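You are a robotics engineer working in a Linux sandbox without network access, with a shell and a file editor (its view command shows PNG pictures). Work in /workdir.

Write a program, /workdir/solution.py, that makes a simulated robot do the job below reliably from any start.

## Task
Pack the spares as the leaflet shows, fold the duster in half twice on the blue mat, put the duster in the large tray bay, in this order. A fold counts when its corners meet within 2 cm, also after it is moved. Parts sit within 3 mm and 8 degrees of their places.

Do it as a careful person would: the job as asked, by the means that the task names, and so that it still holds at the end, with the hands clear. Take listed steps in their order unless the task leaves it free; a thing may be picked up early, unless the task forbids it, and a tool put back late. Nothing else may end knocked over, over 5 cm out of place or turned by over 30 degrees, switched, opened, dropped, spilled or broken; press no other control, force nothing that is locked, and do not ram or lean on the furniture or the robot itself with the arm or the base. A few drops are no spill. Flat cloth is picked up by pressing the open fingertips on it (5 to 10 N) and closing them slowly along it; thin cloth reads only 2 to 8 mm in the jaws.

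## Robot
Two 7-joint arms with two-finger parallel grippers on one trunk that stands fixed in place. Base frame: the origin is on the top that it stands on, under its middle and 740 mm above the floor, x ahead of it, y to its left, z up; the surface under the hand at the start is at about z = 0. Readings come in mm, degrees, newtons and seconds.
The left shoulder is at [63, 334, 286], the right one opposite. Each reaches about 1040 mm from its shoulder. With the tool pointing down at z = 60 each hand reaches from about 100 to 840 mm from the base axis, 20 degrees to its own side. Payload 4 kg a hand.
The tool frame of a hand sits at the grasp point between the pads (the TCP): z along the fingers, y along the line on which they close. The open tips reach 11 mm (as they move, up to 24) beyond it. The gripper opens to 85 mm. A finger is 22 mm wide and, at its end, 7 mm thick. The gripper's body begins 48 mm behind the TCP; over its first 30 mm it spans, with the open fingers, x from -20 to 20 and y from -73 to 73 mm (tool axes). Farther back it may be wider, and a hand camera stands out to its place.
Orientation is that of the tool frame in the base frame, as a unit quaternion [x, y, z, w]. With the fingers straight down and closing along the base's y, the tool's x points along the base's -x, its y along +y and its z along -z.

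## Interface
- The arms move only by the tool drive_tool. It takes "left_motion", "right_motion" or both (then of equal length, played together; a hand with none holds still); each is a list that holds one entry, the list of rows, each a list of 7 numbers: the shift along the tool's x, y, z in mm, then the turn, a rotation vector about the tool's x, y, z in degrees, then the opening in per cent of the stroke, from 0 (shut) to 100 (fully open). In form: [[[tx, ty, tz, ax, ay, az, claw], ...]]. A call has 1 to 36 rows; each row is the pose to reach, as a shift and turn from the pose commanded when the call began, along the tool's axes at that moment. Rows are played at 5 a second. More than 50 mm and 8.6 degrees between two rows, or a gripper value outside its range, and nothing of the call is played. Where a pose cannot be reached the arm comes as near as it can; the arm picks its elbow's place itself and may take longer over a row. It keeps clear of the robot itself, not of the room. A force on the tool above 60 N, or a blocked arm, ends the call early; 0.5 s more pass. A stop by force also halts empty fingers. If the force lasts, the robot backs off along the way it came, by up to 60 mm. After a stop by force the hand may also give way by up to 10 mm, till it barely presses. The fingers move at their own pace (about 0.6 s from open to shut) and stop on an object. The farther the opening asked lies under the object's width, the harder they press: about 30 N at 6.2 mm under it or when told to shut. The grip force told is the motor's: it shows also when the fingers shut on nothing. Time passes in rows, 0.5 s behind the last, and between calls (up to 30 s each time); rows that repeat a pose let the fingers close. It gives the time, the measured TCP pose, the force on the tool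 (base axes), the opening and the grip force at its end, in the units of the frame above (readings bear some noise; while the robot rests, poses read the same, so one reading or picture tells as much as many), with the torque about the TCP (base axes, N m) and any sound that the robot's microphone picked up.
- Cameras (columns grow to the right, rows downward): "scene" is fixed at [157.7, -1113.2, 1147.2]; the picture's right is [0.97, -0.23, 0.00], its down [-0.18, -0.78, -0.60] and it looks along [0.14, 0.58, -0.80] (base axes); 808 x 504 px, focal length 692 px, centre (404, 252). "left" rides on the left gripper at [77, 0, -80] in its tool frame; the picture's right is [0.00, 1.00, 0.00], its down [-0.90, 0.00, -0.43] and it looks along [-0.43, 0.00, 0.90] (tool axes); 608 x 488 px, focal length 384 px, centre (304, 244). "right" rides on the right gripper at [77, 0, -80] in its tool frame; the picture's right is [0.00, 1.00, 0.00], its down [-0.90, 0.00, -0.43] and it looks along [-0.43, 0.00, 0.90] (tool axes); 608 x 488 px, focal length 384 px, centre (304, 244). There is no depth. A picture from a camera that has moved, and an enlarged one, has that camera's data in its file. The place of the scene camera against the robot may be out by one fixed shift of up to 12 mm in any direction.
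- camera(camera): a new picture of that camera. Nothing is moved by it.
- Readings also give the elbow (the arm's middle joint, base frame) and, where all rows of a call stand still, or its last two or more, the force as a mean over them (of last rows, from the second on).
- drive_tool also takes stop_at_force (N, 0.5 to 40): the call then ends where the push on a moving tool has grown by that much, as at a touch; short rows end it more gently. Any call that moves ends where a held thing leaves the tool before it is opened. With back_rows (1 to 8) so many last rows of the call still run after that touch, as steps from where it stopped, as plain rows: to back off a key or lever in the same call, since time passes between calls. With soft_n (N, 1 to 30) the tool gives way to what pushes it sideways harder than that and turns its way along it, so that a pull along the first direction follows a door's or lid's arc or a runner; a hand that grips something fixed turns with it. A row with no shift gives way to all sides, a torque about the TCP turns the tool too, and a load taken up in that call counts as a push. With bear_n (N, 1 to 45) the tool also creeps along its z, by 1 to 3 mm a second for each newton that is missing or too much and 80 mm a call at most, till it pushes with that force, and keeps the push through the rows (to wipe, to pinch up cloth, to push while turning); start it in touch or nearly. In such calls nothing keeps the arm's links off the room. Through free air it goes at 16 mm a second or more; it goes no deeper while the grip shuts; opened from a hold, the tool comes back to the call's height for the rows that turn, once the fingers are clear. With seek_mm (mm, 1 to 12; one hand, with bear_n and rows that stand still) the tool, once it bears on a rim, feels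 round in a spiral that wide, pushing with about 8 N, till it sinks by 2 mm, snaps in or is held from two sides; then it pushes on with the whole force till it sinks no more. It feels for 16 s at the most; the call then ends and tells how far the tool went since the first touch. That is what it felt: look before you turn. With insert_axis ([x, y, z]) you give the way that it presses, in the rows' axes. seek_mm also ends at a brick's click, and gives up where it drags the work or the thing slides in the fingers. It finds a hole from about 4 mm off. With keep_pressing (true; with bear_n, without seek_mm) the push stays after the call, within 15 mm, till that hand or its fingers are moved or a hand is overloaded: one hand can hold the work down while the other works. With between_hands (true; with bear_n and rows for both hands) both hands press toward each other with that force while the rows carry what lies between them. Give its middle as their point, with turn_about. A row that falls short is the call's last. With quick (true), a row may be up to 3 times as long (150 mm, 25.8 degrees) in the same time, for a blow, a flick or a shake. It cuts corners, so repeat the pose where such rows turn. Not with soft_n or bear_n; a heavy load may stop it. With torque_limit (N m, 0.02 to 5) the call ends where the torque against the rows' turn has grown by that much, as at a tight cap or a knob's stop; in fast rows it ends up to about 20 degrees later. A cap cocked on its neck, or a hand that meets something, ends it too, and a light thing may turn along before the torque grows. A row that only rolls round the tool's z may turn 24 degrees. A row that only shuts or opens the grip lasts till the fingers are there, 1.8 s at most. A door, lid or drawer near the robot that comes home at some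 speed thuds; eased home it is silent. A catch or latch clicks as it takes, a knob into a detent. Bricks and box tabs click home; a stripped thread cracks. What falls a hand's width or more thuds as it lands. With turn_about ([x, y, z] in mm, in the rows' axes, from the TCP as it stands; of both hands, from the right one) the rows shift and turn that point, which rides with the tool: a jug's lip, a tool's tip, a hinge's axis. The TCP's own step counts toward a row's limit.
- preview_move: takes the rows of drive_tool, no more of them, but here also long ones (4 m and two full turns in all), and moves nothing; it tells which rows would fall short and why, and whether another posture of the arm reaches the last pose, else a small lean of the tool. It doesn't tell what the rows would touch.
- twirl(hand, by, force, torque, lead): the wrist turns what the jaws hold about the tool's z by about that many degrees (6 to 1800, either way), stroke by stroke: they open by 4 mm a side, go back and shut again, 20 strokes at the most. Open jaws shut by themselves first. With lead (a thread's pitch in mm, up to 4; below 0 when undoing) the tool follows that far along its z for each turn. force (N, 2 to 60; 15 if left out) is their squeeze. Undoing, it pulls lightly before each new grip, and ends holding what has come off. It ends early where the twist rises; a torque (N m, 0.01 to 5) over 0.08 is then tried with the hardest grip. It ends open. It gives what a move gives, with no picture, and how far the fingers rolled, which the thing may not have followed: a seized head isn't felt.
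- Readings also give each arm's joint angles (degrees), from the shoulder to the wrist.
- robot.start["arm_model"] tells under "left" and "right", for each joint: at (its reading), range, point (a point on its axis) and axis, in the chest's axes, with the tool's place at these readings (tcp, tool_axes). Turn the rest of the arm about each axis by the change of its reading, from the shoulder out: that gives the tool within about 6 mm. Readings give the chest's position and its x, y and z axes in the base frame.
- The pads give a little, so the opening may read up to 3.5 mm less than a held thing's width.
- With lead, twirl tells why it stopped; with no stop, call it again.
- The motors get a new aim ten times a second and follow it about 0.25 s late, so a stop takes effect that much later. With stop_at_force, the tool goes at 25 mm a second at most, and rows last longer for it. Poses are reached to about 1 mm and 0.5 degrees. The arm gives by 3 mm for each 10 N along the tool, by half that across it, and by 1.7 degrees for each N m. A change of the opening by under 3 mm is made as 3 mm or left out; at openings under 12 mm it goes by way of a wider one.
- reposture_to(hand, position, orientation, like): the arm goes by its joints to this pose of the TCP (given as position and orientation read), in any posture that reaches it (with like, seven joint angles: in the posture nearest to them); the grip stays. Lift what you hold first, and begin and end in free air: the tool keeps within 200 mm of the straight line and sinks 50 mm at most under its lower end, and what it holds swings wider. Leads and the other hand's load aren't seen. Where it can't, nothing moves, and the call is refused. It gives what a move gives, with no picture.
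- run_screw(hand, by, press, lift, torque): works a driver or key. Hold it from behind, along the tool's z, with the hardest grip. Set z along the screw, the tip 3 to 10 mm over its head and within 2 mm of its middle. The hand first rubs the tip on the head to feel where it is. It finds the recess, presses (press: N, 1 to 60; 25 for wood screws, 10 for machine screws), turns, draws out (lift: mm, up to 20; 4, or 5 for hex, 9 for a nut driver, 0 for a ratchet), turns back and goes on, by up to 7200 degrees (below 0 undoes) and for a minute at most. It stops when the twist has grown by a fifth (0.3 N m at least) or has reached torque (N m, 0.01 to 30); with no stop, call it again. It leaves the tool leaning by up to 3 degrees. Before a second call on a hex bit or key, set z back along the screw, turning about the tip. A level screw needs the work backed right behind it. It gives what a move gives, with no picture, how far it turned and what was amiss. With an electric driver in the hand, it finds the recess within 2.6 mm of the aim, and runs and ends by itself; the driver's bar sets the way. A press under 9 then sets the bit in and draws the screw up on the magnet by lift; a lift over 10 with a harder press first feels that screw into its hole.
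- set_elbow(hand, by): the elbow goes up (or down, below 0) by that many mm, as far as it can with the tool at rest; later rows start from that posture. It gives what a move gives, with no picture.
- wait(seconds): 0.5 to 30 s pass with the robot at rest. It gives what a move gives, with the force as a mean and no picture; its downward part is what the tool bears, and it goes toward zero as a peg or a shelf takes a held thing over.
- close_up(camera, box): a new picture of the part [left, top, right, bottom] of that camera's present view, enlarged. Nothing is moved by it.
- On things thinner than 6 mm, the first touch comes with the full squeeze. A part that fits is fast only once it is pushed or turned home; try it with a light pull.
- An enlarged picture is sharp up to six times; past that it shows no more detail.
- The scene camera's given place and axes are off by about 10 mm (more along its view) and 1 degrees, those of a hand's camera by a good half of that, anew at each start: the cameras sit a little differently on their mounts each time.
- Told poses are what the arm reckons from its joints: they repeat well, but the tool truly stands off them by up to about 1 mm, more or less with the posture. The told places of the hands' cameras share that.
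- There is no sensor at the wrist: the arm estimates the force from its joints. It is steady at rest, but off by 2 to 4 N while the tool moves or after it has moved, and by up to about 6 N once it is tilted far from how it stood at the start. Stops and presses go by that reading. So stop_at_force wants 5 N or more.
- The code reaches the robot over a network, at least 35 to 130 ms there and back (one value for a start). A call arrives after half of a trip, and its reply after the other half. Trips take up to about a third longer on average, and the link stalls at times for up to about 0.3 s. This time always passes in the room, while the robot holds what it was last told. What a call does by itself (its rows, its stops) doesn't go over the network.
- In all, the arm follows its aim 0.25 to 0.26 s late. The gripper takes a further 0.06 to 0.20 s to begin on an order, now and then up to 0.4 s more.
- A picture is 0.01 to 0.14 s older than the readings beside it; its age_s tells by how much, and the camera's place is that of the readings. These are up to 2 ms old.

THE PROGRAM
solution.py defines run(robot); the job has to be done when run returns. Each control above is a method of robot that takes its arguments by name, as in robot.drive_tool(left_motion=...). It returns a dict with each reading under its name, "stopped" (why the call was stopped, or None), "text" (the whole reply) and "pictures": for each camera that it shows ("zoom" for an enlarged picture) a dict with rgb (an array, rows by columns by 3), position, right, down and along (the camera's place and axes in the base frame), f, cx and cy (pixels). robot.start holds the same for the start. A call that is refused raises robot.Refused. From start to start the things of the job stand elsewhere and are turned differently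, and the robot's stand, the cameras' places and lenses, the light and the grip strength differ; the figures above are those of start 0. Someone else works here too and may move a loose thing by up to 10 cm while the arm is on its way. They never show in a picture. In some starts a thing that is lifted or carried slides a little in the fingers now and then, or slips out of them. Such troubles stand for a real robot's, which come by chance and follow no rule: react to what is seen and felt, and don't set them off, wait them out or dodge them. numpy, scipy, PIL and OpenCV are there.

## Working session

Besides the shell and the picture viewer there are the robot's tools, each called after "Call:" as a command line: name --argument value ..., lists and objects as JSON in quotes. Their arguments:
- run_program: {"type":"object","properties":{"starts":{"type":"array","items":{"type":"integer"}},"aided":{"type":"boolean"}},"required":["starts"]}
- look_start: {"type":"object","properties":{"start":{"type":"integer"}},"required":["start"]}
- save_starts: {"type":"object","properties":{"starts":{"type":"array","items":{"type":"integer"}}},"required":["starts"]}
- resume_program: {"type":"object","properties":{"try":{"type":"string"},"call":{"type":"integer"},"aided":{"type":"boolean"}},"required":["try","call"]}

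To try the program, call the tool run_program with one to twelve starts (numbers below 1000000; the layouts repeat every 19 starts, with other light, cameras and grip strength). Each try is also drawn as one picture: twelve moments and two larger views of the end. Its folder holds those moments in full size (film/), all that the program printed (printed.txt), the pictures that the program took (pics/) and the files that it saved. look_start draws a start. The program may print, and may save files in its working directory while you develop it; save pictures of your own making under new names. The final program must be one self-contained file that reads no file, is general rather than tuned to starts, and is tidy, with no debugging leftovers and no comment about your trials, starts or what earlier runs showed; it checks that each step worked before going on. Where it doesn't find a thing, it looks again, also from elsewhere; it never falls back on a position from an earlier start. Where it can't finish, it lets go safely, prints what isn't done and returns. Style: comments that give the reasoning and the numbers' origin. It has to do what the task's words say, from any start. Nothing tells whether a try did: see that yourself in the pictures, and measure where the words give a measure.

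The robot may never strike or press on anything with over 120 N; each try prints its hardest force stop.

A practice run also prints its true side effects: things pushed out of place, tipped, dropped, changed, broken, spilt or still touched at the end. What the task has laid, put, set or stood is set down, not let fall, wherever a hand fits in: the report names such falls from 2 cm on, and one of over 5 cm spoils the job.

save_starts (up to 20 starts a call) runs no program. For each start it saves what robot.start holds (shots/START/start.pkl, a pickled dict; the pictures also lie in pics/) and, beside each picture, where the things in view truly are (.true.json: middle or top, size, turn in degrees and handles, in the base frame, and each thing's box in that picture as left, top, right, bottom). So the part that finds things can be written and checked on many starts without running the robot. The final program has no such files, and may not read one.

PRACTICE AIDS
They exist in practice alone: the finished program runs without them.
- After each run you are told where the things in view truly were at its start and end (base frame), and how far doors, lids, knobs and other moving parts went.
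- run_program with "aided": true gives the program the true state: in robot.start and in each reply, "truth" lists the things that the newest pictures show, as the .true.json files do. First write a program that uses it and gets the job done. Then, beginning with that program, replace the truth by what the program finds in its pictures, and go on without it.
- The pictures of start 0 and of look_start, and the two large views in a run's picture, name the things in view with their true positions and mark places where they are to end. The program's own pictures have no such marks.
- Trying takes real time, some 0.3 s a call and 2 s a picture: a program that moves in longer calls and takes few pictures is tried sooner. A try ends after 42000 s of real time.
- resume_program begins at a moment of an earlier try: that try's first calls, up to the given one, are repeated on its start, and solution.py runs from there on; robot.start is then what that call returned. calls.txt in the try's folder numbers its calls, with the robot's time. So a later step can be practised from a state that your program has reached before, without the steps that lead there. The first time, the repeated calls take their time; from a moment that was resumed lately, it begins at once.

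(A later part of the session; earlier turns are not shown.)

```bash
cd /workdir && cat dev/src/a_head.py dev/src/c_move.py dev/src/d_bench.py
```

```text
"""Pack the spares, fold the duster twice on the mat and lay it in the large tray bay.

Lengths are in mm and angles in degrees. Sizes of the things are their catalogue sizes;
where the things stand is always read from the pictures of the two hand cameras.
"""
import cv2
import numpy as np
from scipy import ndimage
from scipy.optimize import least_squares, nnls
from scipy.spatial.transform import Rotation

HANDS = ("left", "right")
UP = np.array([0.0, 0.0, 1.0])
STROKE = 85.0                              # full opening of the jaws
CAMERA_AT = np.array([77.0, 0.0, -80.0])   # hand camera in the tool frame
CAMERA_TILT = 25.5                         # its axis against the tool's: asin(0.43)
WRIST = 310.0                              # TCP to the centre of the wrist
SHOULDER = {"left": np.array([63.0, 334, 286]), "right": np.array([63.0, -334, 286])}
FOLDED_ARM = 262.0                         # least shoulder-to-wrist span the elbow allows

# The tray in its own frame: u along the rows of holders, v from the bay to the holders.
TRAY_HALF = (113.0, 165.0)
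TRAY_FLOOR, TRAY_RIM = 4.0, 24.0
BAY_CENTRE, BAY_HALF = (0.0, -64.0), (110.0, 95.0)
DIVIDER = 31.0                             # v of the wall between the bay and the holders
RING_TOP, RING_WALL = 20.0, 3.0
MAT_HALF, MAT_TOP = 190.0, 3.0
DUSTER = 270.0                             # side of the open duster


class Spare:
    """A part. `bands` are its stretches as (colour, width, (from height, to height)), the telling one
    first; `tips` is the height above its foot at which the fingertips hold it; `seat` is its holder
    in the tray frame and `holder` that holder's colour."""

    def __init__(self, name, size, height, bands, tips, seat, holder):
        self.name, self.size, self.height, self.bands = name, size, height, bands
        self.tips, self.seat, self.holder = tips, seat, holder
        self.colour, _, self.band = bands[0]
        self.boxy = size[0] != size[1]
        self.two_headed = bands[0][0] == bands[-1][0]   # both ends look alike from afar
        self.radius = np.hypot(*size) / 2 if self.boxy else size[0] / 2
        self.play = 1.0 if self.boxy else 1.5     # between it and its holder, each side
        self.skin, self.normals, self.paint = self.sample()
        self.colours = np.array([colour for colour, _, _ in bands])[self.paint]

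    def sample(self):
        """Some 300 evenly spread points of the surface, with their normals and their band's number."""
        x, y, z = grid = np.mgrid[-20:20, -20:20, -2:66] + 0.5
        solid = np.zeros(x.shape, int)
        for k, (_, width, (low, high)) in enumerate(self.bands):
            across = (abs(x) < width / 2) & (abs(y) < self.size[1] / 2) if self.boxy else np.hypot(x, y) < width / 2
            solid[across & (low < z) & (z < high)] = k + 1
        slope = -np.array(np.gradient(ndimage.gaussian_filter(np.float32(solid > 0), 1.0)))
        shell = np.flatnonzero((solid > 0) & ~ndimage.binary_erosion(solid > 0))
        chosen = np.random.default_rng(0).permutation(shell)[:300]
        normals = slope.reshape(3, -1).T[chosen]
        normals /= np.linalg.norm(normals, axis=1, keepdims=True) + 1e-9
        return grid.reshape(3, -1).T[chosen] + normals / 2, normals, solid.ravel()[chosen] - 1


def nozzle(colour, u):
    return Spare(colour + " nozzle", (18, 18), 46, ((colour, 18, (13, 31)), ("brass", 18, (0, 13))), 19, (u, 65), colour)


# In the order of the leaflet's steps 2 to 7, each with the holder that the leaflet shows.
SPARES = (
    Spare("oil dropper", (30, 30), 74, (("amber", 30, (1, 47)), ("amber", 23, (47, 52)), ("plain", 16, (52, 64))),
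          26, (-81, 129), "amber"),
    Spare("grease pot", (36, 36), 32, (("blue", 36, (24, 32)), ("plain", 34, (0, 24))), 20, (-27, 129), "blue"),
    Spare("test wire spool", (33, 33), 34, (("black", 33, (32, 34)), ("copper", 30, (2, 32)), ("black", 33, (0, 2))),
          20, (27, 129), "brown"),
    Spare("fuse pack", (36, 22), 32, (("plain", 36, (0, 32)),), 19, (81, 129), "bright"),
    Spare("spare sensor", (22, 22), 46, (("black", 22, (36, 46)), ("plain", 21, (0, 36))), 22, (81, 65), "black"),
    nozzle("green", 27), nozzle("yellow", -27), nozzle("red", -81),
)
RINGED = tuple(s for s in SPARES if s.holder in ("amber", "blue", "green", "yellow", "red"))   # these mark the tray


class Trouble(Exception):
    """A step that could not be finished."""


def heading(angle):
    a = np.radians(angle)
    return np.array([np.cos(a), np.sin(a), 0.0])


def bearing(d):
    return np.degrees(np.arctan2(d[1], d[0]))


def wrap(angle, period=360.0):
    return (angle + period / 2) % period - period / 2


def unit(d):
    return d / max(np.linalg.norm(d), 1e-9)


def at_height(p, z):
    return np.array([p[0], p[1], z], float)


class Frame:
    """A place and a turn on the table; calling it maps (u, v, z) to the base frame."""

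    def __init__(self, centre, yaw):
        self.centre, self.yaw = at_height(centre, 0), float(yaw)
        self.u, self.v = heading(yaw), heading(yaw + 90)

    def __call__(self, u, v, z=0.0):
        u, v, z = (np.asarray(x, float)[..., None] for x in (u, v, z))
        return self.centre + u * self.u + v * self.v + z * UP

    def local(self, p):
        d = np.asarray(p, float)[..., :2] - self.centre[:2]
        return np.stack([d @ self.u[:2], d @ self.v[:2]], -1)


# --------------------------------------------------------------------------- motion

def tip_length(gap):
    """How far the fingertips stand beyond the TCP: the linkage draws them back as the jaws open."""
    return float(np.interp(gap, (0, 20, 45, 60, STROKE), (24, 24, 21.5, 18, 11)))


class Pose:
    """A TCP pose. At yaw 0 the jaws close along the base's y, and the camera is always on the side
    yaw + 180. `lean` is a level vector: where the fingers point, and by how many degrees off plumb.
    The wrists can turn from yaw -30 to 300, so yaws are never wrapped."""

    def __init__(self, place, yaw, lean=np.zeros(3), gap=None):
        self.place, self.yaw, self.lean, self.gap = np.array(place, float), yaw, np.array(lean, float), gap

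    @property
    def turn(self):
        tip = Rotation.from_rotvec(np.cross(self.lean, UP), degrees=True)
        return tip * Rotation.from_euler("z", self.yaw, degrees=True) * Rotation.from_quat([0, 1, 0, 0])

    def but(self, **changes):
        return Pose(**{**vars(self), **changes})

    def shifted(self, d):
        return self.but(place=self.place + d)

    def toward(self, other, t):
        mix = [a + t * (b - a) for a, b in zip((self.place, self.yaw, self.lean), (other.place, other.yaw, other.lean))]
        return Pose(*mix, other.gap)

    def eased(self, hand, way=None):
        """Near its own foot the arm can't hold the tool plumb, as the elbow folds only so far. Lean the
        fingers toward `way` (by default toward the foot) until the wrist is far enough out."""
        way = unit(at_height(SHOULDER[hand] - self.place, 0)) if way is None else way
        for extra in np.arange(0, 45, 0.5):
            pose = self.but(lean=self.lean + extra * way)
            if np.linalg.norm(pose.place - pose.turn.apply(WRIST * UP) - SHOULDER[hand]) >= FOLDED_ARM:
                break
        return pose

    @staticmethod
    def of_tips(tips, yaw, lean, gap):
        """The pose that has the middle between the fingertips at `tips`."""
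        pose = Pose(tips, yaw, lean, gap)
        return pose.shifted(-pose.turn.apply(tip_length(gap) * UP))

    @staticmethod
    def looking(target, distance, yaw, slant=0.0, gap=0.0):
        """The pose whose camera looks at `target`, `slant` degrees off straight down."""
        pose = Pose(target, yaw, (CAMERA_TILT - slant) * heading(yaw + 180), gap)
        axis = np.array([-np.sin(np.radians(CAMERA_TILT)), 0, np.cos(np.radians(CAMERA_TILT))])
        return pose.shifted(-pose.turn.apply(distance * axis + CAMERA_AT))


def row_count(legs, step, turn):
    """How many rows of that length and turn the longest of these pairs of poses needs."""
    return max(int(np.ceil(max(np.linalg.norm(a.place - b.place) / step, (abs(a.yaw - b.yaw) + np.linalg.norm(a.lean - b.lean)) / turn, 1)))
               for a, b in legs)


class Arms:
    """Absolute moves on top of drive_tool, whose rows count from the pose last commanded."""

    def __init__(self, robot):
        self.robot, self.now = robot, robot.start
        self.aim, self.unsure = {}, set()
        for hand in HANDS:
            self.aim[hand] = self.measured(hand, 0.0).but(gap=min(self.width(hand), STROKE))

    def measured(self, hand, near=None):
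        turn = Rotation.from_quat(self.now[hand + "_orientation"])
        axis = turn.apply(UP)
        lean = unit(at_height(axis, 0)) * np.degrees(np.arccos(np.clip(-axis[2], -1, 1)))
        yaw = bearing((Rotation.from_rotvec(np.cross(UP, lean), degrees=True) * turn).apply([-1, 0, 0]))
        near = self.aim[hand].yaw if near is None else near
        gap = self.aim[hand].gap if hand in self.aim else None
        return Pose(self.now[hand + "_position"], near + wrap(yaw - near), lean, gap)

    def width(self, hand):
        return self.now[hand + "_gripper_width"]

    def gripping(self, hand):
        return self.width(hand) > 0.45 and self.now[hand + "_grip_force"] > 2.5   # one layer of cloth reads 0.5 mm or more

    def force(self, hand):
        return np.array(self.now[hand + "_contact_force"], float)

    def motions(self, rows):
        """{hand: [Pose, ...]} as the robot takes it: along the tool's axes, from the pose last commanded."""
        motions = {}
        for hand, poses in rows.items():
            back = self.aim[hand].turn.inv()
            motions[hand + "_motion"] = [[
                [*back.apply(p.place - self.aim[hand].place).tolist(),
                 *(back * p.turn).as_rotvec(degrees=True).tolist(),
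                 float(np.clip((p.gap or 0) / STROKE * 100, 0, 100))] for p in poses]]
        return motions

    def can(self, rows):
        """Whether the arms could pass through {hand: [Pose, ...]}, by the robot's own reckoning."""
        # The way there is split in two, so that a turn by over 180 degrees can be told from one the other way round.
        motions = self.motions({hand: [self.aim[hand].toward(poses[0], 0.5), *poses] for hand, poses in rows.items()})
        for (steps,) in motions.values():
            for before, row in zip(steps, steps[1:]):
                turn = np.array(row[3:6])
                row[3:6] = min(turn, turn - 360 * unit(turn), key=lambda t: np.linalg.norm(t - before[3:6])).tolist()
        return "fall short" not in self.robot.preview_move(**motions)["text"]

    def play(self, rows, **options):
        """Drive through {hand: [Pose, ...]}. True if every row was played and reached."""
        for first in range(0, len(next(iter(rows.values()))), 36):
            chunk = {hand: poses[first:first + 36] for hand, poses in rows.items()}
            self.now = self.robot.drive_tool(**self.motions(chunk), **options)
            done = not self.now["stopped"]
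            for hand, poses in chunk.items():
                self.aim[hand] = poses[-1]
                there = self.measured(hand)
                off = np.linalg.norm(there.place - poses[-1].place)
                twist = np.degrees((there.turn.inv() * poses[-1].turn).magnitude())
                loaded = np.linalg.norm(self.force(hand)) > 5
                # After a stop or a press the robot's aim is only roughly known, and a loaded arm gives:
                # take the reading for it, and once more when the hand is next in free air.
                if self.now["stopped"] or "bear_n" in options or off > 8 or twist > 3:
                    self.aim[hand] = there
                    self.unsure.add(hand)
                    done = done and ("bear_n" in options or (off < 15 and twist < 5))
                elif not loaded and (hand in self.unsure or off > 2.5 or twist > 1):
                    self.aim[hand] = there
                    self.unsure.discard(hand)
            if not done:
                return False
        return True

    def go(self, step=45.0, ease=None, **ways):
        """Straight lines through the waypoints given as left= and right=, `step` mm a row. Other
        keywords go to drive_tool. A waypoint without a gap keeps the jaws as they are."""
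        options = {k: ways.pop(k) for k in list(ways) if k not in HANDS}
        ways = {hand: way if isinstance(way, list) else [way] for hand, way in ways.items()}
        rows = {hand: [self.aim[hand]] for hand in ways}
        for goals in zip(*ways.values()):
            legs = {}
            for hand, goal in zip(ways, goals):
                start = rows[hand][-1]
                legs[hand] = start, goal.but(gap=start.gap if goal.gap is None else goal.gap).eased(hand, ease)
            count = row_count(legs.values(), step, 6.5)
            for k in range(1, count + 1):
                # A row may turn by 8.6 degrees. Where the easing sets in suddenly, one has to be split.
                row = {hand: (rows[hand][-1], a.toward(b, k / count).eased(hand, ease)) for hand, (a, b) in legs.items()}
                parts = row_count(row.values(), 49.0, 8.2)
                for hand, (a, b) in row.items():
                    rows[hand] += [a.toward(b, j / parts) for j in range(1, parts + 1)]
        return self.play({hand: r[1:] for hand, r in rows.items()}, **options)

    def reposture(self, hand, pose, joints):
        """Go there by the joints, into the posture nearest to these angles, if the robot finds a way."""
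        try:
            self.now = self.robot.reposture_to(hand=hand, position=pose.place.tolist(),
                                               orientation=pose.turn.as_quat().tolist(), like=joints)
        except self.robot.Refused:
            return
        self.aim[hand] = self.measured(hand, pose.yaw)

    def settle(self, hand, pose):
        """Go there and take out what the joints' friction leaves over, about a millimetre."""
        self.go(30.0, **{hand: pose})
        for _ in range(2):
            there = self.measured(hand)
            if np.linalg.norm((there.place - pose.place)[:2]) < 0.4:
                break
            self.aim[hand] = there
            self.go(**{hand: pose})

    def jaws(self, steps=1, **gaps):
        self.play({hand: [self.aim[hand].but(gap=self.aim[hand].gap + (gap - self.aim[hand].gap) * k / steps)
                          for k in range(1, steps + 1)] for hand, gap in gaps.items()})

    def lift(self, z, *hands, step=30.0):
        """Straight up to that height, for those of the hands that are lower."""
        ways = {h: self.aim[h].but(place=at_height(self.aim[h].place, z)) for h in hands if self.aim[h].place[2] < z}
        return self.go(step, **ways) if ways else True

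    def touch(self, hand, depth, force=5.0):
        """Sink by `depth` at most, until something is felt. True if it was."""
        self.go(3.0, stop_at_force=force, **{hand: self.aim[hand].shifted(-depth * UP)})
        return "force" in (self.now["stopped"] or "")


# --------------------------------------------------------------------------- the bench

PARKED = {"left": Pose((220, 110, 330), 135), "right": Pose((420, -470, 330), 135)}
ELBOW_UP = {"left": [54, -5, 0, 107, 0, 78, -2], "right": [-21, 10, 0, 91, 0, 79, -21]}   # joints there, with the rolls at 0
HOVER = 165.0   # TCP height from which what lies under the tool shows clear of the fingers and their load


class Bench:
    """The robot with what it has learnt about its cameras and the table."""

    def __init__(self, robot):
        self.robot, self.arms = robot, Arms(robot)
        self.mount = {hand: np.zeros(6) for hand in HANDS}
        self.white = {hand: np.ones(3) for hand in HANDS}
        self.tray = self.mat = None

    def look(self, hand, pose=None):
        arms = self.arms
        if pose is not None and not arms.go(**{hand: pose}) and np.linalg.norm(arms.aim[hand].place - pose.place) > 80:
            self.park(hand)   # the robot itself was in the way
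            arms.go(**{hand: pose})
        picture = self.robot.camera(camera=hand)["pictures"][hand]
        return View(picture, self.mount[hand], self.white[hand])

    def park(self, hand):
        """Up and back toward the arm's own side, in one line: a stretched arm can't go straight up.
        Work near its foot can wind the upper arm round, which would cost it reach; that is undone here."""
        arms, pose = self.arms, PARKED[hand]
        if np.linalg.norm(arms.aim[hand].place - pose.place) > 5:
            arms.go(**{hand: pose})
        if abs(np.subtract(arms.now[hand + "_joint angles"], ELBOW_UP[hand])).max() > 35:
            arms.reposture(hand, pose, ELBOW_UP[hand])

    def find_tray(self):
        """Look over the right arm's part of the table until the tray shows."""
        for x, y in ((400, -430), (480, -300), (420, -600), (300, -560), (560, -460)):
            tray = self.look("right", Pose((x, y, 330), 135)).tray()
            if tray is not None:
                self.tray = tray
                return
        raise Trouble("the tray was not found")

    def rings(self, view, reach, spares=RINGED):
        """Sightings of those empty holders that lie clear of the picture's edge and the fingers."""
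        found = []
        for spare in spares:
            x, y = view.project(self.tray(*spare.seat, RING_TOP / 2))
            if 35 < x < 573 and 35 < y < (255 if abs(x - 304) < 150 else 300):
                centre, quality = view.holder(spare, self.tray, reach)
                if quality > 0.4:
                    found.append((view, spare, view.project(centre)))
        return found

    def learn_tray(self):
        """Find the tray. Its grey floor tells the right camera's colour cast, its rings the true mount."""
        self.find_tray()
        # Near and far, turned and shifted: only so do a mount's shift and its twist come apart.
        views = [self.look("right", Pose(self.tray(u, v, z), self.tray.yaw + yaw)) for u, v, z, yaw in
                 ((-30, 30, 300, 180), (-20, 90, 170, 180), (-30, 70, 160, 265), (40, 110, 290, 265), (-30, 110, 170, 90))]
        floor = np.concatenate([view.plan(view.rgb, Frame(self.tray(u, -10), 0), TRAY_FLOOR, 16, 2).reshape(-1, 3)
                                for view in views for u in (-55, 55)])
        grey = np.median(floor[floor.min(axis=1) > 75], axis=0)   # not the fingers, nor outside the picture
        self.white["right"] = grey / grey[1]
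        for view in views:
            view.set_white(self.white["right"])
        for reach in (20, 5):
            seen = [s for view in views for s in self.rings(view, reach)]
            if len(seen) < 10:
                return False
            self.mount["right"], self.tray, miss = fit_mount(
                views, lambda tray: [view.project(tray(*spare.seat, (TRAY_FLOOR + RING_TOP) / 2)) - px for view, spare, px in seen],
                self.tray, self.mount["right"])
        log("calibrated right", self.mount["right"], len(seen), miss, self.tray.centre, self.tray.yaw)
        return miss < 0.6

    def learn_mat(self):
        """Find the mat, with its u toward the tray. Its blue and its edges calibrate the left camera."""
        for x, y in ((130, -110), (300, -100), (200, 50), (250, -220)):
            view = self.look("left", Pose.looking((x, y, 0), 480, 135))
            if (mat := view.mat()) is not None:
                break
        else:
            return False
        toward = bearing(self.tray.centre - mat.centre)
        self.mat = mat = Frame(mat.centre, toward + wrap(mat.yaw - toward, 90))
        blue = np.median(view.rgb[view.colour("mat") > 0.9], axis=0)
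        self.white["left"] = blue / blue[1] / np.exp((-0.31, 0, 0.26))   # the mat's own colour under white light
        views = [self.look("left", Pose.looking(mat(u, v), distance, mat.yaw + yaw, slant)) for u, v, distance, yaw, slant in
                 ((-40, 40, 480, 180, 0), (-110, 150, 240, 180, 25), (-70, 90, 330, 100, 20), (90, 110, 250, 180, 5), (20, 90, 400, 260, 10))]
        for reach in (25, 6):
            seen = [(view, k, view.mat_edge(Frame(self.mat.centre, self.mat.yaw + k), reach)) for view in views for k in (0, 90, 180, 270)]
            if sum(len(px) for _, _, px in seen) < 60:
                return False
            self.mount["left"], self.mat, miss = fit_mount(
                views, lambda mat: [(Frame(mat.centre, mat.yaw + k).local(view.hit(px, MAT_TOP))[:, 0] - MAT_HALF)
                                    * view.f / view.place[2] for view, k, px in seen], self.mat, self.mount["left"])
        log("calibrated left", self.mount["left"], sum(len(px) for _, _, px in seen), miss, self.mat.centre, self.mat.yaw, show=True)
        return miss < 0.6

    def get_bearings(self):
        self.arms.jaws(left=0, right=0)   # shut fingers hide least of the picture
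        self.park("left")
        if not any(self.learn_tray() for _ in range(3)):
            raise Trouble("the right camera could not be calibrated on the tray's rings")
        self.park("right")
        if not any(self.learn_mat() for _ in range(3)):
            raise Trouble("the blue mat was not found")
        self.park("left")
```

```bash
cd /workdir && cat dev/src/f_outline.py
```

```text
# --------------------------------------------------------------------------- the duster's shape

TUCK = 15.0   # from this shortfall on, a corner that is tucked under is not got out by patting


class Corner:
    """A tip of the silhouette: where it is, the ways its two edges run, the angle between them, and
    how like a square corner of one flat layer it is (0 to 1). A place on a hem may stand in for the
    corner that lies `short` mm farther on."""

    def __init__(self, place, edges, angle, clean, short=0.0):
        self.place, self.edges, self.angle, self.clean, self.short = place, edges, angle, clean, short

    def among(self, places):
        return any(np.hypot(*(self.place - p)[:2]) < 35 for p in places)


class Outline:
    """The duster's silhouette on the level z: `points` in the base frame, anticlockwise, a millimetre apart."""
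    HALF = 400

    def __init__(self, view, z):
        self.view, self.frame = view, Frame(view.place, 0)
        cover = np.uint8(self.plan(view.colour("orange"), z) > 0.5)
        blobs = cv2.findContours(cv2.morphologyEx(cover, cv2.MORPH_OPEN, np.ones((3, 3), np.uint8)),
                                 cv2.RETR_EXTERNAL, cv2.CHAIN_APPROX_NONE)[0]
        blob = max(blobs, key=cv2.contourArea, default=None)
        self.area = 0.0 if blob is None else cv2.contourArea(blob)
        if self.area < 3500:   # the oil dropper has its colour too, but even a tight wad is larger
            self.area = 0.0
            return
        self.mask = cv2.drawContours(np.zeros_like(cover), [blob], 0, 1, -1) > 0
        ring = blob[:, 0, ::-1] - float(self.HALF)
        ring = ring if cv2.contourArea(np.float32(ring), oriented=True) > 0 else ring[::-1]
        ring = ndimage.gaussian_filter1d(ring, 1.2, axis=0, mode="wrap")
        run = np.r_[0, np.cumsum(np.linalg.norm(np.diff(ring, axis=0), axis=1))]
        self.points = self.frame(*(np.interp(np.arange(run[-1]), run, x) for x in ring.T), z)
        self.middle = self.frame(*(np.argwhere(self.mask).mean(axis=0) - self.HALF), z)
        x, y = view.project(self.points).T
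        # Shut fingers reach up to row 310 in the middle of the picture, their knuckles to row 420.
        self.whole = bool(np.all((abs(x - 304) < 298) & (y > 5) & (y < np.clip(250 + abs(x - 304), 304, 410))))
        # Where the cloth slopes, its nap shines pale; the edge of a layer casts a shadow.
        depth, light = (cv2.GaussianBlur(self.plan(image, z), (0, 0), 1.5) for image in (view.rg - view.bg, view.light))
        self.flat = self.mask & (depth > np.percentile(depth[self.mask], 85) - 0.22) & (np.hypot(*np.gradient(light)) < 0.02)

    def plan(self, image, z):
        return self.view.plan(image, self.frame, z, self.HALF, 1.0)

    def likeness(self, place, inward, angle, radius):
        """How well the cloth round `place` agrees with a flat wedge of that angle: overlap over union."""
        u, v = np.mgrid[-radius:radius + 1, -radius:radius + 1]
        near = np.hypot(u, v) < radius
        wedge = near & (abs(wrap(bearing((u, v)) - inward)) < angle / 2)
        a, b = np.round(self.frame.local(place)).astype(int) + self.HALF
        mask, flat = (np.pad(m, radius)[a:a + len(u), b:b + len(u)] for m in (self.mask, self.flat))
        return (flat & wedge).sum() / (mask & near | wedge).sum()

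    def corners(self):
        ahead, back = (np.roll(self.points, k, axis=0) - self.points for k in (-26, 26))
        angles = (bearing(back.T) - bearing(ahead.T)) % 360
        found = []
        for i in np.flatnonzero((angles == ndimage.minimum_filter1d(angles, 41, mode="wrap")) & (angles < 135)):
            ring = np.roll(self.points, -i, axis=0)
            found.append(Corner(ring[0], [unit(ring[40 * k] - ring[6 * k]) for k in (1, -1)], angles[i],
                                self.likeness(ring[0], bearing(ahead[i]) + angles[i] / 2, 90, 50)))
        return found

    def pairs(self):
        """Places that two hands might take: any two tips, or a clean corner and a place far along its hem.
        The corner at that hem's end is often doubled over, and only falls open if it is left free."""
        corners = self.corners()
        pairs = [(a, b) for a in corners for b in corners if a is not b]
        for corner in (c for c in corners if c.clean > 0.6):
            ring = np.roll(self.points, -np.linalg.norm(self.points - corner.place, axis=1).argmin(), axis=0)
            for k in (1, -1):
                end, held = ring[240 * k % len(ring)], ring[220 * k % len(ring)]
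                if np.linalg.norm(end - corner.place) > 232 and self.straight(corner.place, end):
                    back = unit(ring[190 * k] - end)
                    stand_in = Corner(end, [back], 180, self.likeness(held, bearing(back) - 90 * k, 180, 32), DUSTER - 240)
                    pairs += [(corner, stand_in), (stand_in, corner)]
        return pairs

    def farthest(self, way):
        return self.points[np.argmax(self.points @ way)]

    def straight(self, a, b):
        """Whether the silhouette runs straight from a to b."""
        along = a + np.linspace(0.1, 0.9, 17)[:, None] * (b - a)
        return np.linalg.norm(along[:, None] - self.points, axis=2).min(axis=1).max() < 12

    def edge(self, near, inward):
        """The place by `near` where a finger that comes along `inward` meets the silhouette."""
        way = Frame(near, bearing(inward))
        x, y = way.local(self.points).T
        met = x[(abs(y) < 11) & (abs(x) < 45)]
        return way(np.median(met) if len(met) else 0.0, 0, near[2])

    def quad(self, yaw):
        """Corners of the four straight lines that fit it best, anticlockwise from the one nearest to yaw + 45."""
        centre, _, turn = cv2.minAreaRect(np.float32(self.points[:, :2]))
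        lines = []
        for k in range(4):
            side = Frame(centre, yaw + wrap(turn - yaw, 90) + 90 * k)
            x, y = side.local(self.points).T
            on = self.points[(x > 0.5 * x.max()) & (abs(y) < 0.75 * abs(y).max()), :2]
            dx, dy, x0, y0 = cv2.fitLine(np.float32(on), cv2.DIST_L1, 0, 0.01, 0.001).ravel()
            lines.append((dy, -dx, dx * y0 - dy * x0))
        meets = np.cross(lines, np.roll(lines, -1, axis=0))
        return np.c_[meets[:, :2] / meets[:, 2:], np.full(4, self.points[0, 2])]

    def misfit(self, quad):
        """How far each corner of the quad is from the silhouette, and the silhouette at worst from its sides."""
        sides = np.float32(quad[:, :2])
        return (np.linalg.norm(quad[:, None] - self.points, axis=2).min(axis=1),
                max(abs(cv2.pointPolygonTest(sides, (float(x), float(y)), True)) for x, y, _ in self.points[::3]))

    def curled(self, corner, short):
        """Whether a corner that is `short` of its place is curled up. Its hem then shows as a line some 7 per cent
        darker than the cloth round it, where one that is tucked under leaves only soft shades of 3 per cent."""
        view, frame = self.view, Frame(corner, 0)
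        cover = np.uint8(view.plan(view.colour("orange"), frame, corner[2], 70, 1.0) > 0.5)
        inner = cv2.erode(cover, cv2.getStructuringElement(cv2.MORPH_ELLIPSE, (7, 7)))
        dark = darkness(view.plan(view.light + view.rg, frame, corner[2], 70, 1.0), inner, 3.5, 0.8)
        return np.sort(dark[np.hypot(*np.mgrid[-70:71, -70:71]) < 2 * short + 10])[-8:].mean() > 0.05

    def tucked(self, quad):
        """Whether one of these corners is tucked well under: it is blunt, and no hem shows on it."""
        tips = [corner.place for corner in self.corners() if corner.angle < 110]
        return any(short > TUCK and not self.curled(corner, short) and all(np.linalg.norm(tip - corner) > short + 10 for tip in tips)
                   for corner, short in zip(quad, self.misfit(quad)[0]))


def darkness(light, mask, wide, fine):
    """Within the mask: how much darker each place, blurred by `fine`, is than its surroundings, blurred by `wide`."""
    mask = np.float32(mask)
    wide, fine = (cv2.GaussianBlur(light * mask, (0, 0), s) / (cv2.GaussianBlur(mask, (0, 0), s) + 1e-6) for s in (wide, fine))
    return (wide - fine) * mask


def layers_at(view, frame):
    """Of a stack that fills the quarter u, v < 0 of `frame`: the corner of its top layer, and the corner
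    that shows farthest from it, each as (u, v). The edge of a layer shows on the next one as a thin dark line."""
    half, step = 70, 0.5
    blobs, _ = ndimage.label(view.plan(view.colour("orange"), frame, frame.centre[2] + 7, half, step) > 0.5)
    cover = np.uint8(blobs == np.bincount(blobs.ravel(), blobs.ravel() > 0).argmax())   # not the amber spares beside it
    inner = cv2.erode(cover, np.ones((7, 7), np.uint8))
    dark = darkness(view.plan(view.light + view.rg / 2, frame, frame.centre[2] + 7, half, step), inner, 5, 1)
    # Averaged along either hem, the line has no gaps where the layers touch, and the grain is down to 0.005.
    lines = np.max([ndimage.gaussian_filter(dark, blur) for blur in ((9, 0), (0, 9))], axis=0)
    marks, _ = ndimage.label(lines > 0.019, np.ones((3, 3)))
    spans = np.array([0] + [np.hypot(a.stop - a.start, b.stop - b.start) * step for a, b in ndimage.find_objects(marks)])
    free = (cover > 0) & (spans[marks] < 18)
    # Rays from well inside end where the top layer does.
    ways, reach = np.array([heading(a)[:2] for a in np.arange(0, 91)]), np.arange(0, 100, step)
    cells = (-48 + ways[:, None] * reach[:, None] + half) / step
    ends = ndimage.median_filter(reach[ndimage.map_coordinates(free, cells.T, order=0).argmin(axis=0)], 5)
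    rim = -48 + ways * ends[:, None]
    cloth = np.argwhere(cover) * step - half
    top, tips = rim[rim.sum(axis=1).argmax()], cloth[(cloth @ [[1, 1, 0.4], [0.4, 1, 1]]).argmax(axis=0)]
    return top, tips[np.linalg.norm(tips - top, axis=1).argmax()]


def lengths(quad):
    """Of a quad's sides: far, left, near, right."""
    return np.linalg.norm(quad - np.roll(quad, -1, axis=0), axis=1)


def outward(quad, k):
    """The way that halves a quad's corner."""
    return unit(unit(quad[k] - quad[k ^ 1]) + unit(quad[k] - quad[3 - k]))
```

```bash
cd /workdir && ls -d tries/199_* 2>/dev/null | head -3; ls | head -40; cat dev/chain.py | head -60; cat dev/ed.py
```

```text
dev
pics
runs
shots
solution.py
start0
tmp
"""per attempt: half fold, stack on mat, nose width, stack in bay (rel. L4), and what the program measured"""
import sys,glob,re,numpy as np
def cs(l): return np.array([[float(x) for x in m] for m in re.findall(r'(-?\d+),(-?\d+),(-?\d+)',l)])
def rel(C): return ' '.join('%3d,%3d,%2d'%tuple(c-C[3]) for c in C[:3])
def sp(C,n): return max(np.linalg.norm((a-b)[:n]) for a in C for b in C)
for d in [d for g in sys.argv[1].split(',') for d in sorted(glob.glob('/workdir/runs/'+g))]:
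    row=None
    def out():
        if row and len(row)>2: print(' | '.join(row))
    for l in open(d+'/log.txt'):
        if ' FLAT ' in l: out(); row=[d[-11:-8]+'/'+d.split('start')[1]]; st=0; w=[]
        if not row: continue
        C=cs(l)
        if ' measure ' in l and st==0 and len(C)==4: row.append('TB %3d,%3d %3d,%3d'%(*(C[2]-C[3])[:2],*(C[1]-C[0])[:2])); st=1
        if ' taken ' in l: t=l.split(); w.append(t[4]); last=C
        if ' APART ' in l and len(C)==4:
            t=l.split(); row.append('%-8s'%'/'.join(w[-2:])+rel(C)+' =%2d/%2d'%(sp(C,2),sp(C,3))+' m'+','.join('%2d'%float(x) for x in t[3:6] if ',' not in x)); w=[]
    out()
def sub(f,a,b):
    p='/workdir/dev/src/'+f.removesuffix('.py')+'.py'; s=open(p).read(); assert s.count(a)==1,(f,a,s.count(a)); open(p,'w').write(s.replace(a,b))
def between(f,a,b,new):
    p='/workdir/dev/src/'+f.removesuffix('.py')+'.py'; s=open(p).read(); i=s.index(a); j=s.index(b,i); open(p,'w').write(s[:i]+new+s[j:])
```

```bash
cd /workdir && python3 dev/chain.py '198_*,199_*'; for s in 59 64 66 67; do echo == $s; grep -E "FLAT|corner|HALF|evened|turned|drawn|APART|felt" runs/199_start$s/log.txt | cut -c1-150; done
```

```text
198/44 | TB  -3,  2  -5,  1 | 4       -25,  2,10 -24,  3, 2  -4,  2, 1 =25/27 m 1, 4, 9 | 10      -14,  6,16 -20,  0, 6  -6,  1, 0 =20/22 m 6, 8,-17
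198/45 | TB  -9, -1 -13,  3 | 3.2      -8,  5,14  -9,  5, 1  -5,  4, 1 =10/16 m 2, 5,12 | 6.8       5,  5,15  -4,  0, 3  -4,  2, 1 =10/16 m 7,10, 8
198/46 | TB  -3,  3  -8,  0 | 5.6      -5, 10,11  -9,  8, 5  -5,  3, 0 =12/15 m 3, 7,20 | 8        10, 10,12   2,  7, 6   4,  3, 1 =14/18 m 8, 8,18
198/47 | TB  -4,  2  -3, 10 | 2.7     -17,  3,11 -15, 14,11  -4,  4, 1 =20/23 m10,15,32
198/48 | TB  -7, -6 -11,  5 | 3.3     -11,  1,11  -5,  8, 6 -10,  0, 4 =11/15 m 6, 6,14 | 5.9       4,  4,16   8, 11, 9   2,  2, 8 =13/16 m 8, 6,16
198/49 | TB  25, -2  18,-24 | 10.3/7.1 -6,  2, 3   3,  3, 2   1, -1, 2 = 9/ 9 m 2, 7,18 | 5.3      17,  5,-4  22,  7,-5  27,  5,-5 =27/27 m17,20,19
198/51 | TB   0,  1  -4,  4 | 3.5     -16,  4, 0   3, -3, 3   1,  0, 2 =20/20 m 1, 3,20 | 7.5      -8, -2,16   2, -4,13   5,  2, 4 =13/18 m 9, 7, 3
198/52 | TB  -7,  4  -7,  2 | 8.4/3     1,  6, 2  24,  4, 4  -6,  2, 2 =30/30 m 5, 4,15 | 8         9,  4,10  23,  7,13   0,  5, 3 =24/27 m 7,12,11
198/53 | TB  12,-10   3, -6 | 3.5       7, -4, 2  -7,-13, 0   8, -8, 2 =16/16 m52,57, 3 | 6.5      24, -2, 1  13, -9, 0  20, -4, 0 =24/24 m63,63,31
198/54 | TB  -1,  3  -3,  1 | 3.6     -11,  6, 7 -22, 11, 0  -8,  6, 0 =24/24 m22,19,20 | 7.3      -7,  6,13 -14,  9, 0   0,  4, 1 =16/16 m 8,10,15
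198/55 | TB  15,  7  12,-23 | 4.4      -8,-10,-1 -14,-17, 1   1,  0, 2 =22/22 m19,12,-1
199/56 | TB  12, -1 -12, 14 | 2.7      -5, -5,10  -5,  4,10  -9, -2, 0 = 9/12 m 1, 7 | 6.2       5, -1, 8   7,  7, 8  -2,  3, 1 = 9/12 m 8,12,-21
199/58 | TB   7, -8   2,  1 | 3.5      -7,  1,20 -11,  8, 6  -3, -2, 0 =13/21 m 6,15 | 11.6     -1,  1,20  -6,  8, 5   0, -3, 1 =12/20 m 6, 8,-24
199/59 | TB  36, 30  17, -3 | 3.3      20, 26,28 -13,  8,19  -1, 29, 8 =37/43 m23,26 | 7.9      13, 11,23 -14, 28,13   1, 29, 6 =31/33 m32,31,-20
199/61 | TB  -1, -1   2,  6 | 6.3      -4, -1,12  -7,  4, 5  -2,  1, 1 = 8/12 m 3, 5 | 4.8       9, -1,12  -2,  2, 7   2,  1, 3 =11/15 m 9,11,-19
199/62 | TB   0,  0   1,  5 | 2.8     -10,  0, 9 -13,  6, 0   2,  4, 1 =15/15 m 8,16 | 7.5       2,  5, 9 -13,  2, 1   3,  2, 1 =16/17 m14,15,-20
199/64 | TB -11, -2 -24, 17 | 3.5      -2, 21,18  -4, 32, 6  11, 27, 1 =32/32 m 5,13 | 6.1      -5, 25, 8 -20, 30, 5   5, 26, 1 =36/36 m15,15,-12
199/65 | TB  11,  5   7, 12 | 3.6       0, -1,17  -6, 10, 9  -8,  3, 8 =12/17 m 2,11 | 4.5      12,  0,18  -4,  9,11  -5,  2, 9 =18/21 m18,19,-24
199/66 | TB  -8, 12 -11,  3 | 6.4     -12, 13,16 -17, 11,10 -12, 14,-2 =20/23 m 1, 7 | 4.8       1, 21, 9 -12, 17,10 -10, 17,-1 =21/23 m13,11,-15
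199/67 | TB  15,  7  35,-32 | 7.1     -14,  3, 5   3,  0, 3  -5, -2, 1 =17/17 m 7,12 | 7.7      -6, -2, 7  15,  1, 1   3,  0, 2 =21/22 m 7,10,-12
== 59
[132]  FLAT 297 166,-46,10 171,199,1 -78,214,20 -98,-57,10 |372
[150]   corner 0 [180.1 154.9] [178.2 150.4] [179.2 149. ] 164,155,4 181,152,6 -73,172,22 -109,142,4 |291
[152]   corner 1 [-107.1  174.5] [-68.9 171.3] [-109.7  140.1] 164,155,4 181,152,6 -73,172,22 -109,142,4 |291
[152]  HALF [-26.9   0.  -38.5 -33.9]
[157]   evened 1 [-18.   -1.8] 164,155,4 166,169,9 -92,170,21 -109,142,4 |277
[163]   corner 0 [165.4 169.6] [163.5 166. ] [164.5 165.1] 164,155,4 166,169,9 -92,170,21 -109,142,4 |277
[165]   corner 1 [-111.4  169.8] [-88.1 168.7] [-109.7  139.8] 164,155,4 166,169,9 -92,170,21 -109,142,4 |277
[165]  HALF [-15.1   0.  -21.6 -28.9]
[170]   evened 1 [-10.3  -1. ] 164,155,4 155,181,9 -102,167,21 -109,142,4 |273
[174]   corner 0 [160.1 179.5] [153.4 176.9] [152.7 178.1] 164,155,4 155,181,9 -102,167,21 -109,142,4 |273
[176]   corner 1 [-111.3  167.3] [-97.2 165.1] [-105.7  164.5] 164,155,4 155,181,9 -102,167,21 -109,142,4 |273
[176]  HALF [-5.9  0.  -8.5 -0.1]
[189]   turned 35 -112,140,38 -137,134,15 -115,165,13 -109,142,4 |38
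[199]   corner 1 [-111.3  167.3] [-136.9  135.4] [-117.1  162. ] -130,133,34 -142,131,7 -116,165,12 -109,142,4 |44
[204]   drawn [24.7 27.8] -102,158,35 -130,147,21 -112,169,12 -109,142,4 |35
[206]   corner 1 [-111.3  167.3] [-101.3  156.9] [-132.2  142.8] -102,158,35 -130,147,21 -112,169,12 -109,142,4 |35
[211]   drawn [13.7  7.9] -89,168,32 -122,150,23 -110,171,12 -109,142,4 |43
[213]   corner 1 [-111.3  167.3] [-86.9 166.8] [-124.9  146.1] -89,168,32 -122,150,23 -110,171,12 -109,142,4 |43
[213]  APART left 23.68 26.43 -89,168,32 -122,150,23 -110,171,12 -109,142,4 |43
[219]   felt [-101.5  164.8] [3.3 3.9 4. ] -92,164,20 -119,168,16 -112,172,8 -109,142,4 |32
[244]   corner 1 [275.7  11.3] [305.2   0.2] [274.1   8.8] 301,-6,28 274,11,18 289,12,11 288,-17,5 |33
[244]  APART right 32.3 31.5 -20.81 301,-6,28 274,11,18 289,12,11 288,-17,5 |33
== 64
[109]  FLAT 249 167,-85,4 147,188,4 -107,188,15 -103,-82,18 |386
[127]   corner 0 [163.8 149.8] [130.9 154. ] [177.4 132.8] 178,137,12 154,154,34 -106,156,15 -95,158,5 |284
[129]   corner 1 [-106.1  158.8] [-104.6  152.6] [-105.7  151.8] 178,137,12 154,154,34 -106,156,15 -95,158,5 |284
[129]  HALF [ 47.1 -19.7  33.    0. ]
[134]   evened 0 [21.4 -2.1] 178,139,6 176,144,6 -84,181,13 -95,158,4 |274
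[138]   corner 0 [178.6 142.3] [174.5 143.4] [177.8 134.8] 178,139,6 176,144,6 -84,181,13 -95,158,4 |274
[140]   corner 1 [-92.6 182.4] [-84.8 175.9] [-83.1 177.3] 178,139,6 176,144,6 -84,181,13 -95,158,4 |274
[140]  HALF [ 4.5 -8.   3.2  0. ]
[154]   turned 20 -95,169,23 -100,186,12 -84,184,6 -95,158,4 |30
[164]   corner 1 [-92.6 182.4] [-103.7  164.6] [-100.3  184.8] -104,167,20 -104,187,10 -83,184,6 -95,158,4 |31
[169]   drawn [ 6.6 13.9] -97,179,22 -99,190,10 -84,185,5 -95,158,4 |33
[171]   corner 1 [-92.6 182.4] [-96.7 174.8] [-93.4 188.5] -97,179,22 -99,190,10 -84,185,5 -95,158,4 |33
[171]  APART left 5 13.46 -97,179,22 -99,190,10 -84,185,5 -95,158,4 |33
[177]   felt [-83.2 175.7] [3.5 3.5 3.4] -97,184,14 -105,192,6 -84,185,5 -95,158,4 |36
[202]   corner 1 [285.6  17.1] [296.8   6.9] [282.3  13.3] 298,9,13 283,14,10 308,10,6 303,-16,5 |36
[202]  APART right 15.75 15.03 -12.68 298,9,13 283,14,10 308,10,6 303,-16,5 |36
== 66
[132]  FLAT 300 152,-81,8 136,193,4 -126,190,3 -110,-65,4 |388
[150]   corner 0 [175.6 143.6] [162.9 140.5] [171.8 138.9] 170,139,4 159,142,9 -105,157,11 -97,145,14 |276
[152]   corner 1 [-100.7  161.1] [-101.6  157. ] [-103.6  155.3] 170,139,4 159,142,9 -105,157,11 -97,145,14 |276
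[152]  HALF [ 8.9 -1.   6.3  0. ]
[165]   turned 35 -91,153,30 -99,154,29 -105,159,13 -96,145,12 |23
[175]   corner 1 [-100.7  161.1] [-89.4 161.1] [-103.8  158.8] -93,162,18 -105,157,18 -106,160,7 -95,146,8 |19
[180]   drawn [-12.6  -0.9] -102,160,23 -107,157,19 -107,159,7 -95,146,8 |21
[182]   corner 1 [-100.7  161.1] [-100.1  157.1] [-103.8  158.8] -102,160,23 -107,157,19 -107,159,7 -95,146,8 |21
[187]   drawn [-7.4  0. ] -107,158,23 -112,156,17 -107,159,5 -95,145,7 |24
[189]   corner 1 [-100.7  161.1] [-106.6  156.9] [-110.6  154.8] -107,158,23 -112,156,17 -107,159,5 -95,145,7 |24
[189]  APART left 1.01 7.97 -107,158,23 -112,156,17 -107,159,5 -95,145,7 |24
[195]   felt [-98.5 156.8] [4.  4.4 4.1] -109,158,20 -113,157,15 -108,159,4 -95,145,6 |24
[220]   corner 1 [291.7   6.9] [302.2   1.7] [289.1  -2.9] 302,4,16 289,0,17 291,0,6 301,-17,7 |23
[220]  APART right 13.92 11.73 -15.7 302,4,16 289,0,17 291,0,6 301,-17,7 |23
== 67
[84]  FLAT 186 164,-68,12 182,193,4 -93,193,4 -79,-77,4 |375
[102]   corner 0 [181.7 172.6] [177.6 133.7] [143.6 163.8] 145,166,4 180,134,4 -94,159,6 -109,152,12 |290
[104]   corner 1 [-113.4  156.6] [-96.7 157.7] [-112.   150.1] 145,166,4 180,134,4 -94,159,6 -109,152,12 |290
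[104]  HALF [-32.3  31.8 -15.7  -6.8]
[109]   evened 1 [-22.7  -2.3] 145,166,4 162,156,9 -115,152,8 -112,154,6 |277
[113]   corner 0 [158.5 173.9] [158.  155.3] [143.2 165. ] 145,166,4 162,156,9 -115,152,8 -112,154,6 |277
[115]   corner 1 [-120.6  154.8] [-116.9  151.7] [-113.   154.4] 145,166,4 162,156,9 -115,152,8 -112,154,6 |277
[115]  HALF [-14.1  10.7   4.    2.5]
[120]   evened 1 [-4.9  2.8] 145,166,4 160,158,12 -117,152,7 -112,154,6 |277
[124]   corner 0 [157.3 174.1] [155.8 157.1] [143.1 165.2] 145,166,4 160,158,12 -117,152,7 -112,154,6 |277
[126]   corner 1 [-122.3  154.3] [-119.3  151.8] [-117.7  153.2] 145,166,4 160,158,12 -117,152,7 -112,154,6 |277
[126]  HALF [-12.1   9.    6.5   2.2]
[140]   turned 20 -117,145,21 -102,150,8 -117,152,7 -112,154,6 |21
[150]   corner 1 [-122.3  154.3] [-125.3  160.2] [-118.7  164.7] -126,157,9 -109,154,7 -117,152,5 -112,154,4 |17
[150]  APART left 7.72 12.02 -126,157,9 -109,154,7 -117,152,5 -112,154,4 |17
[156]   felt [-116.2  153.1] [3.4 4.  4.5] -125,159,12 -110,154,6 -117,152,5 -112,154,4 |17
[181]   corner 1 [312.   5.] [302.2   1.6] [309.3   3.9] 301,-1,14 322,2,8 310,1,9 307,1,7 |22
[181]  APART right 7.46 10.37 -12.85 301,-1,14 322,2,8 310,1,9 307,1,7 |22
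```

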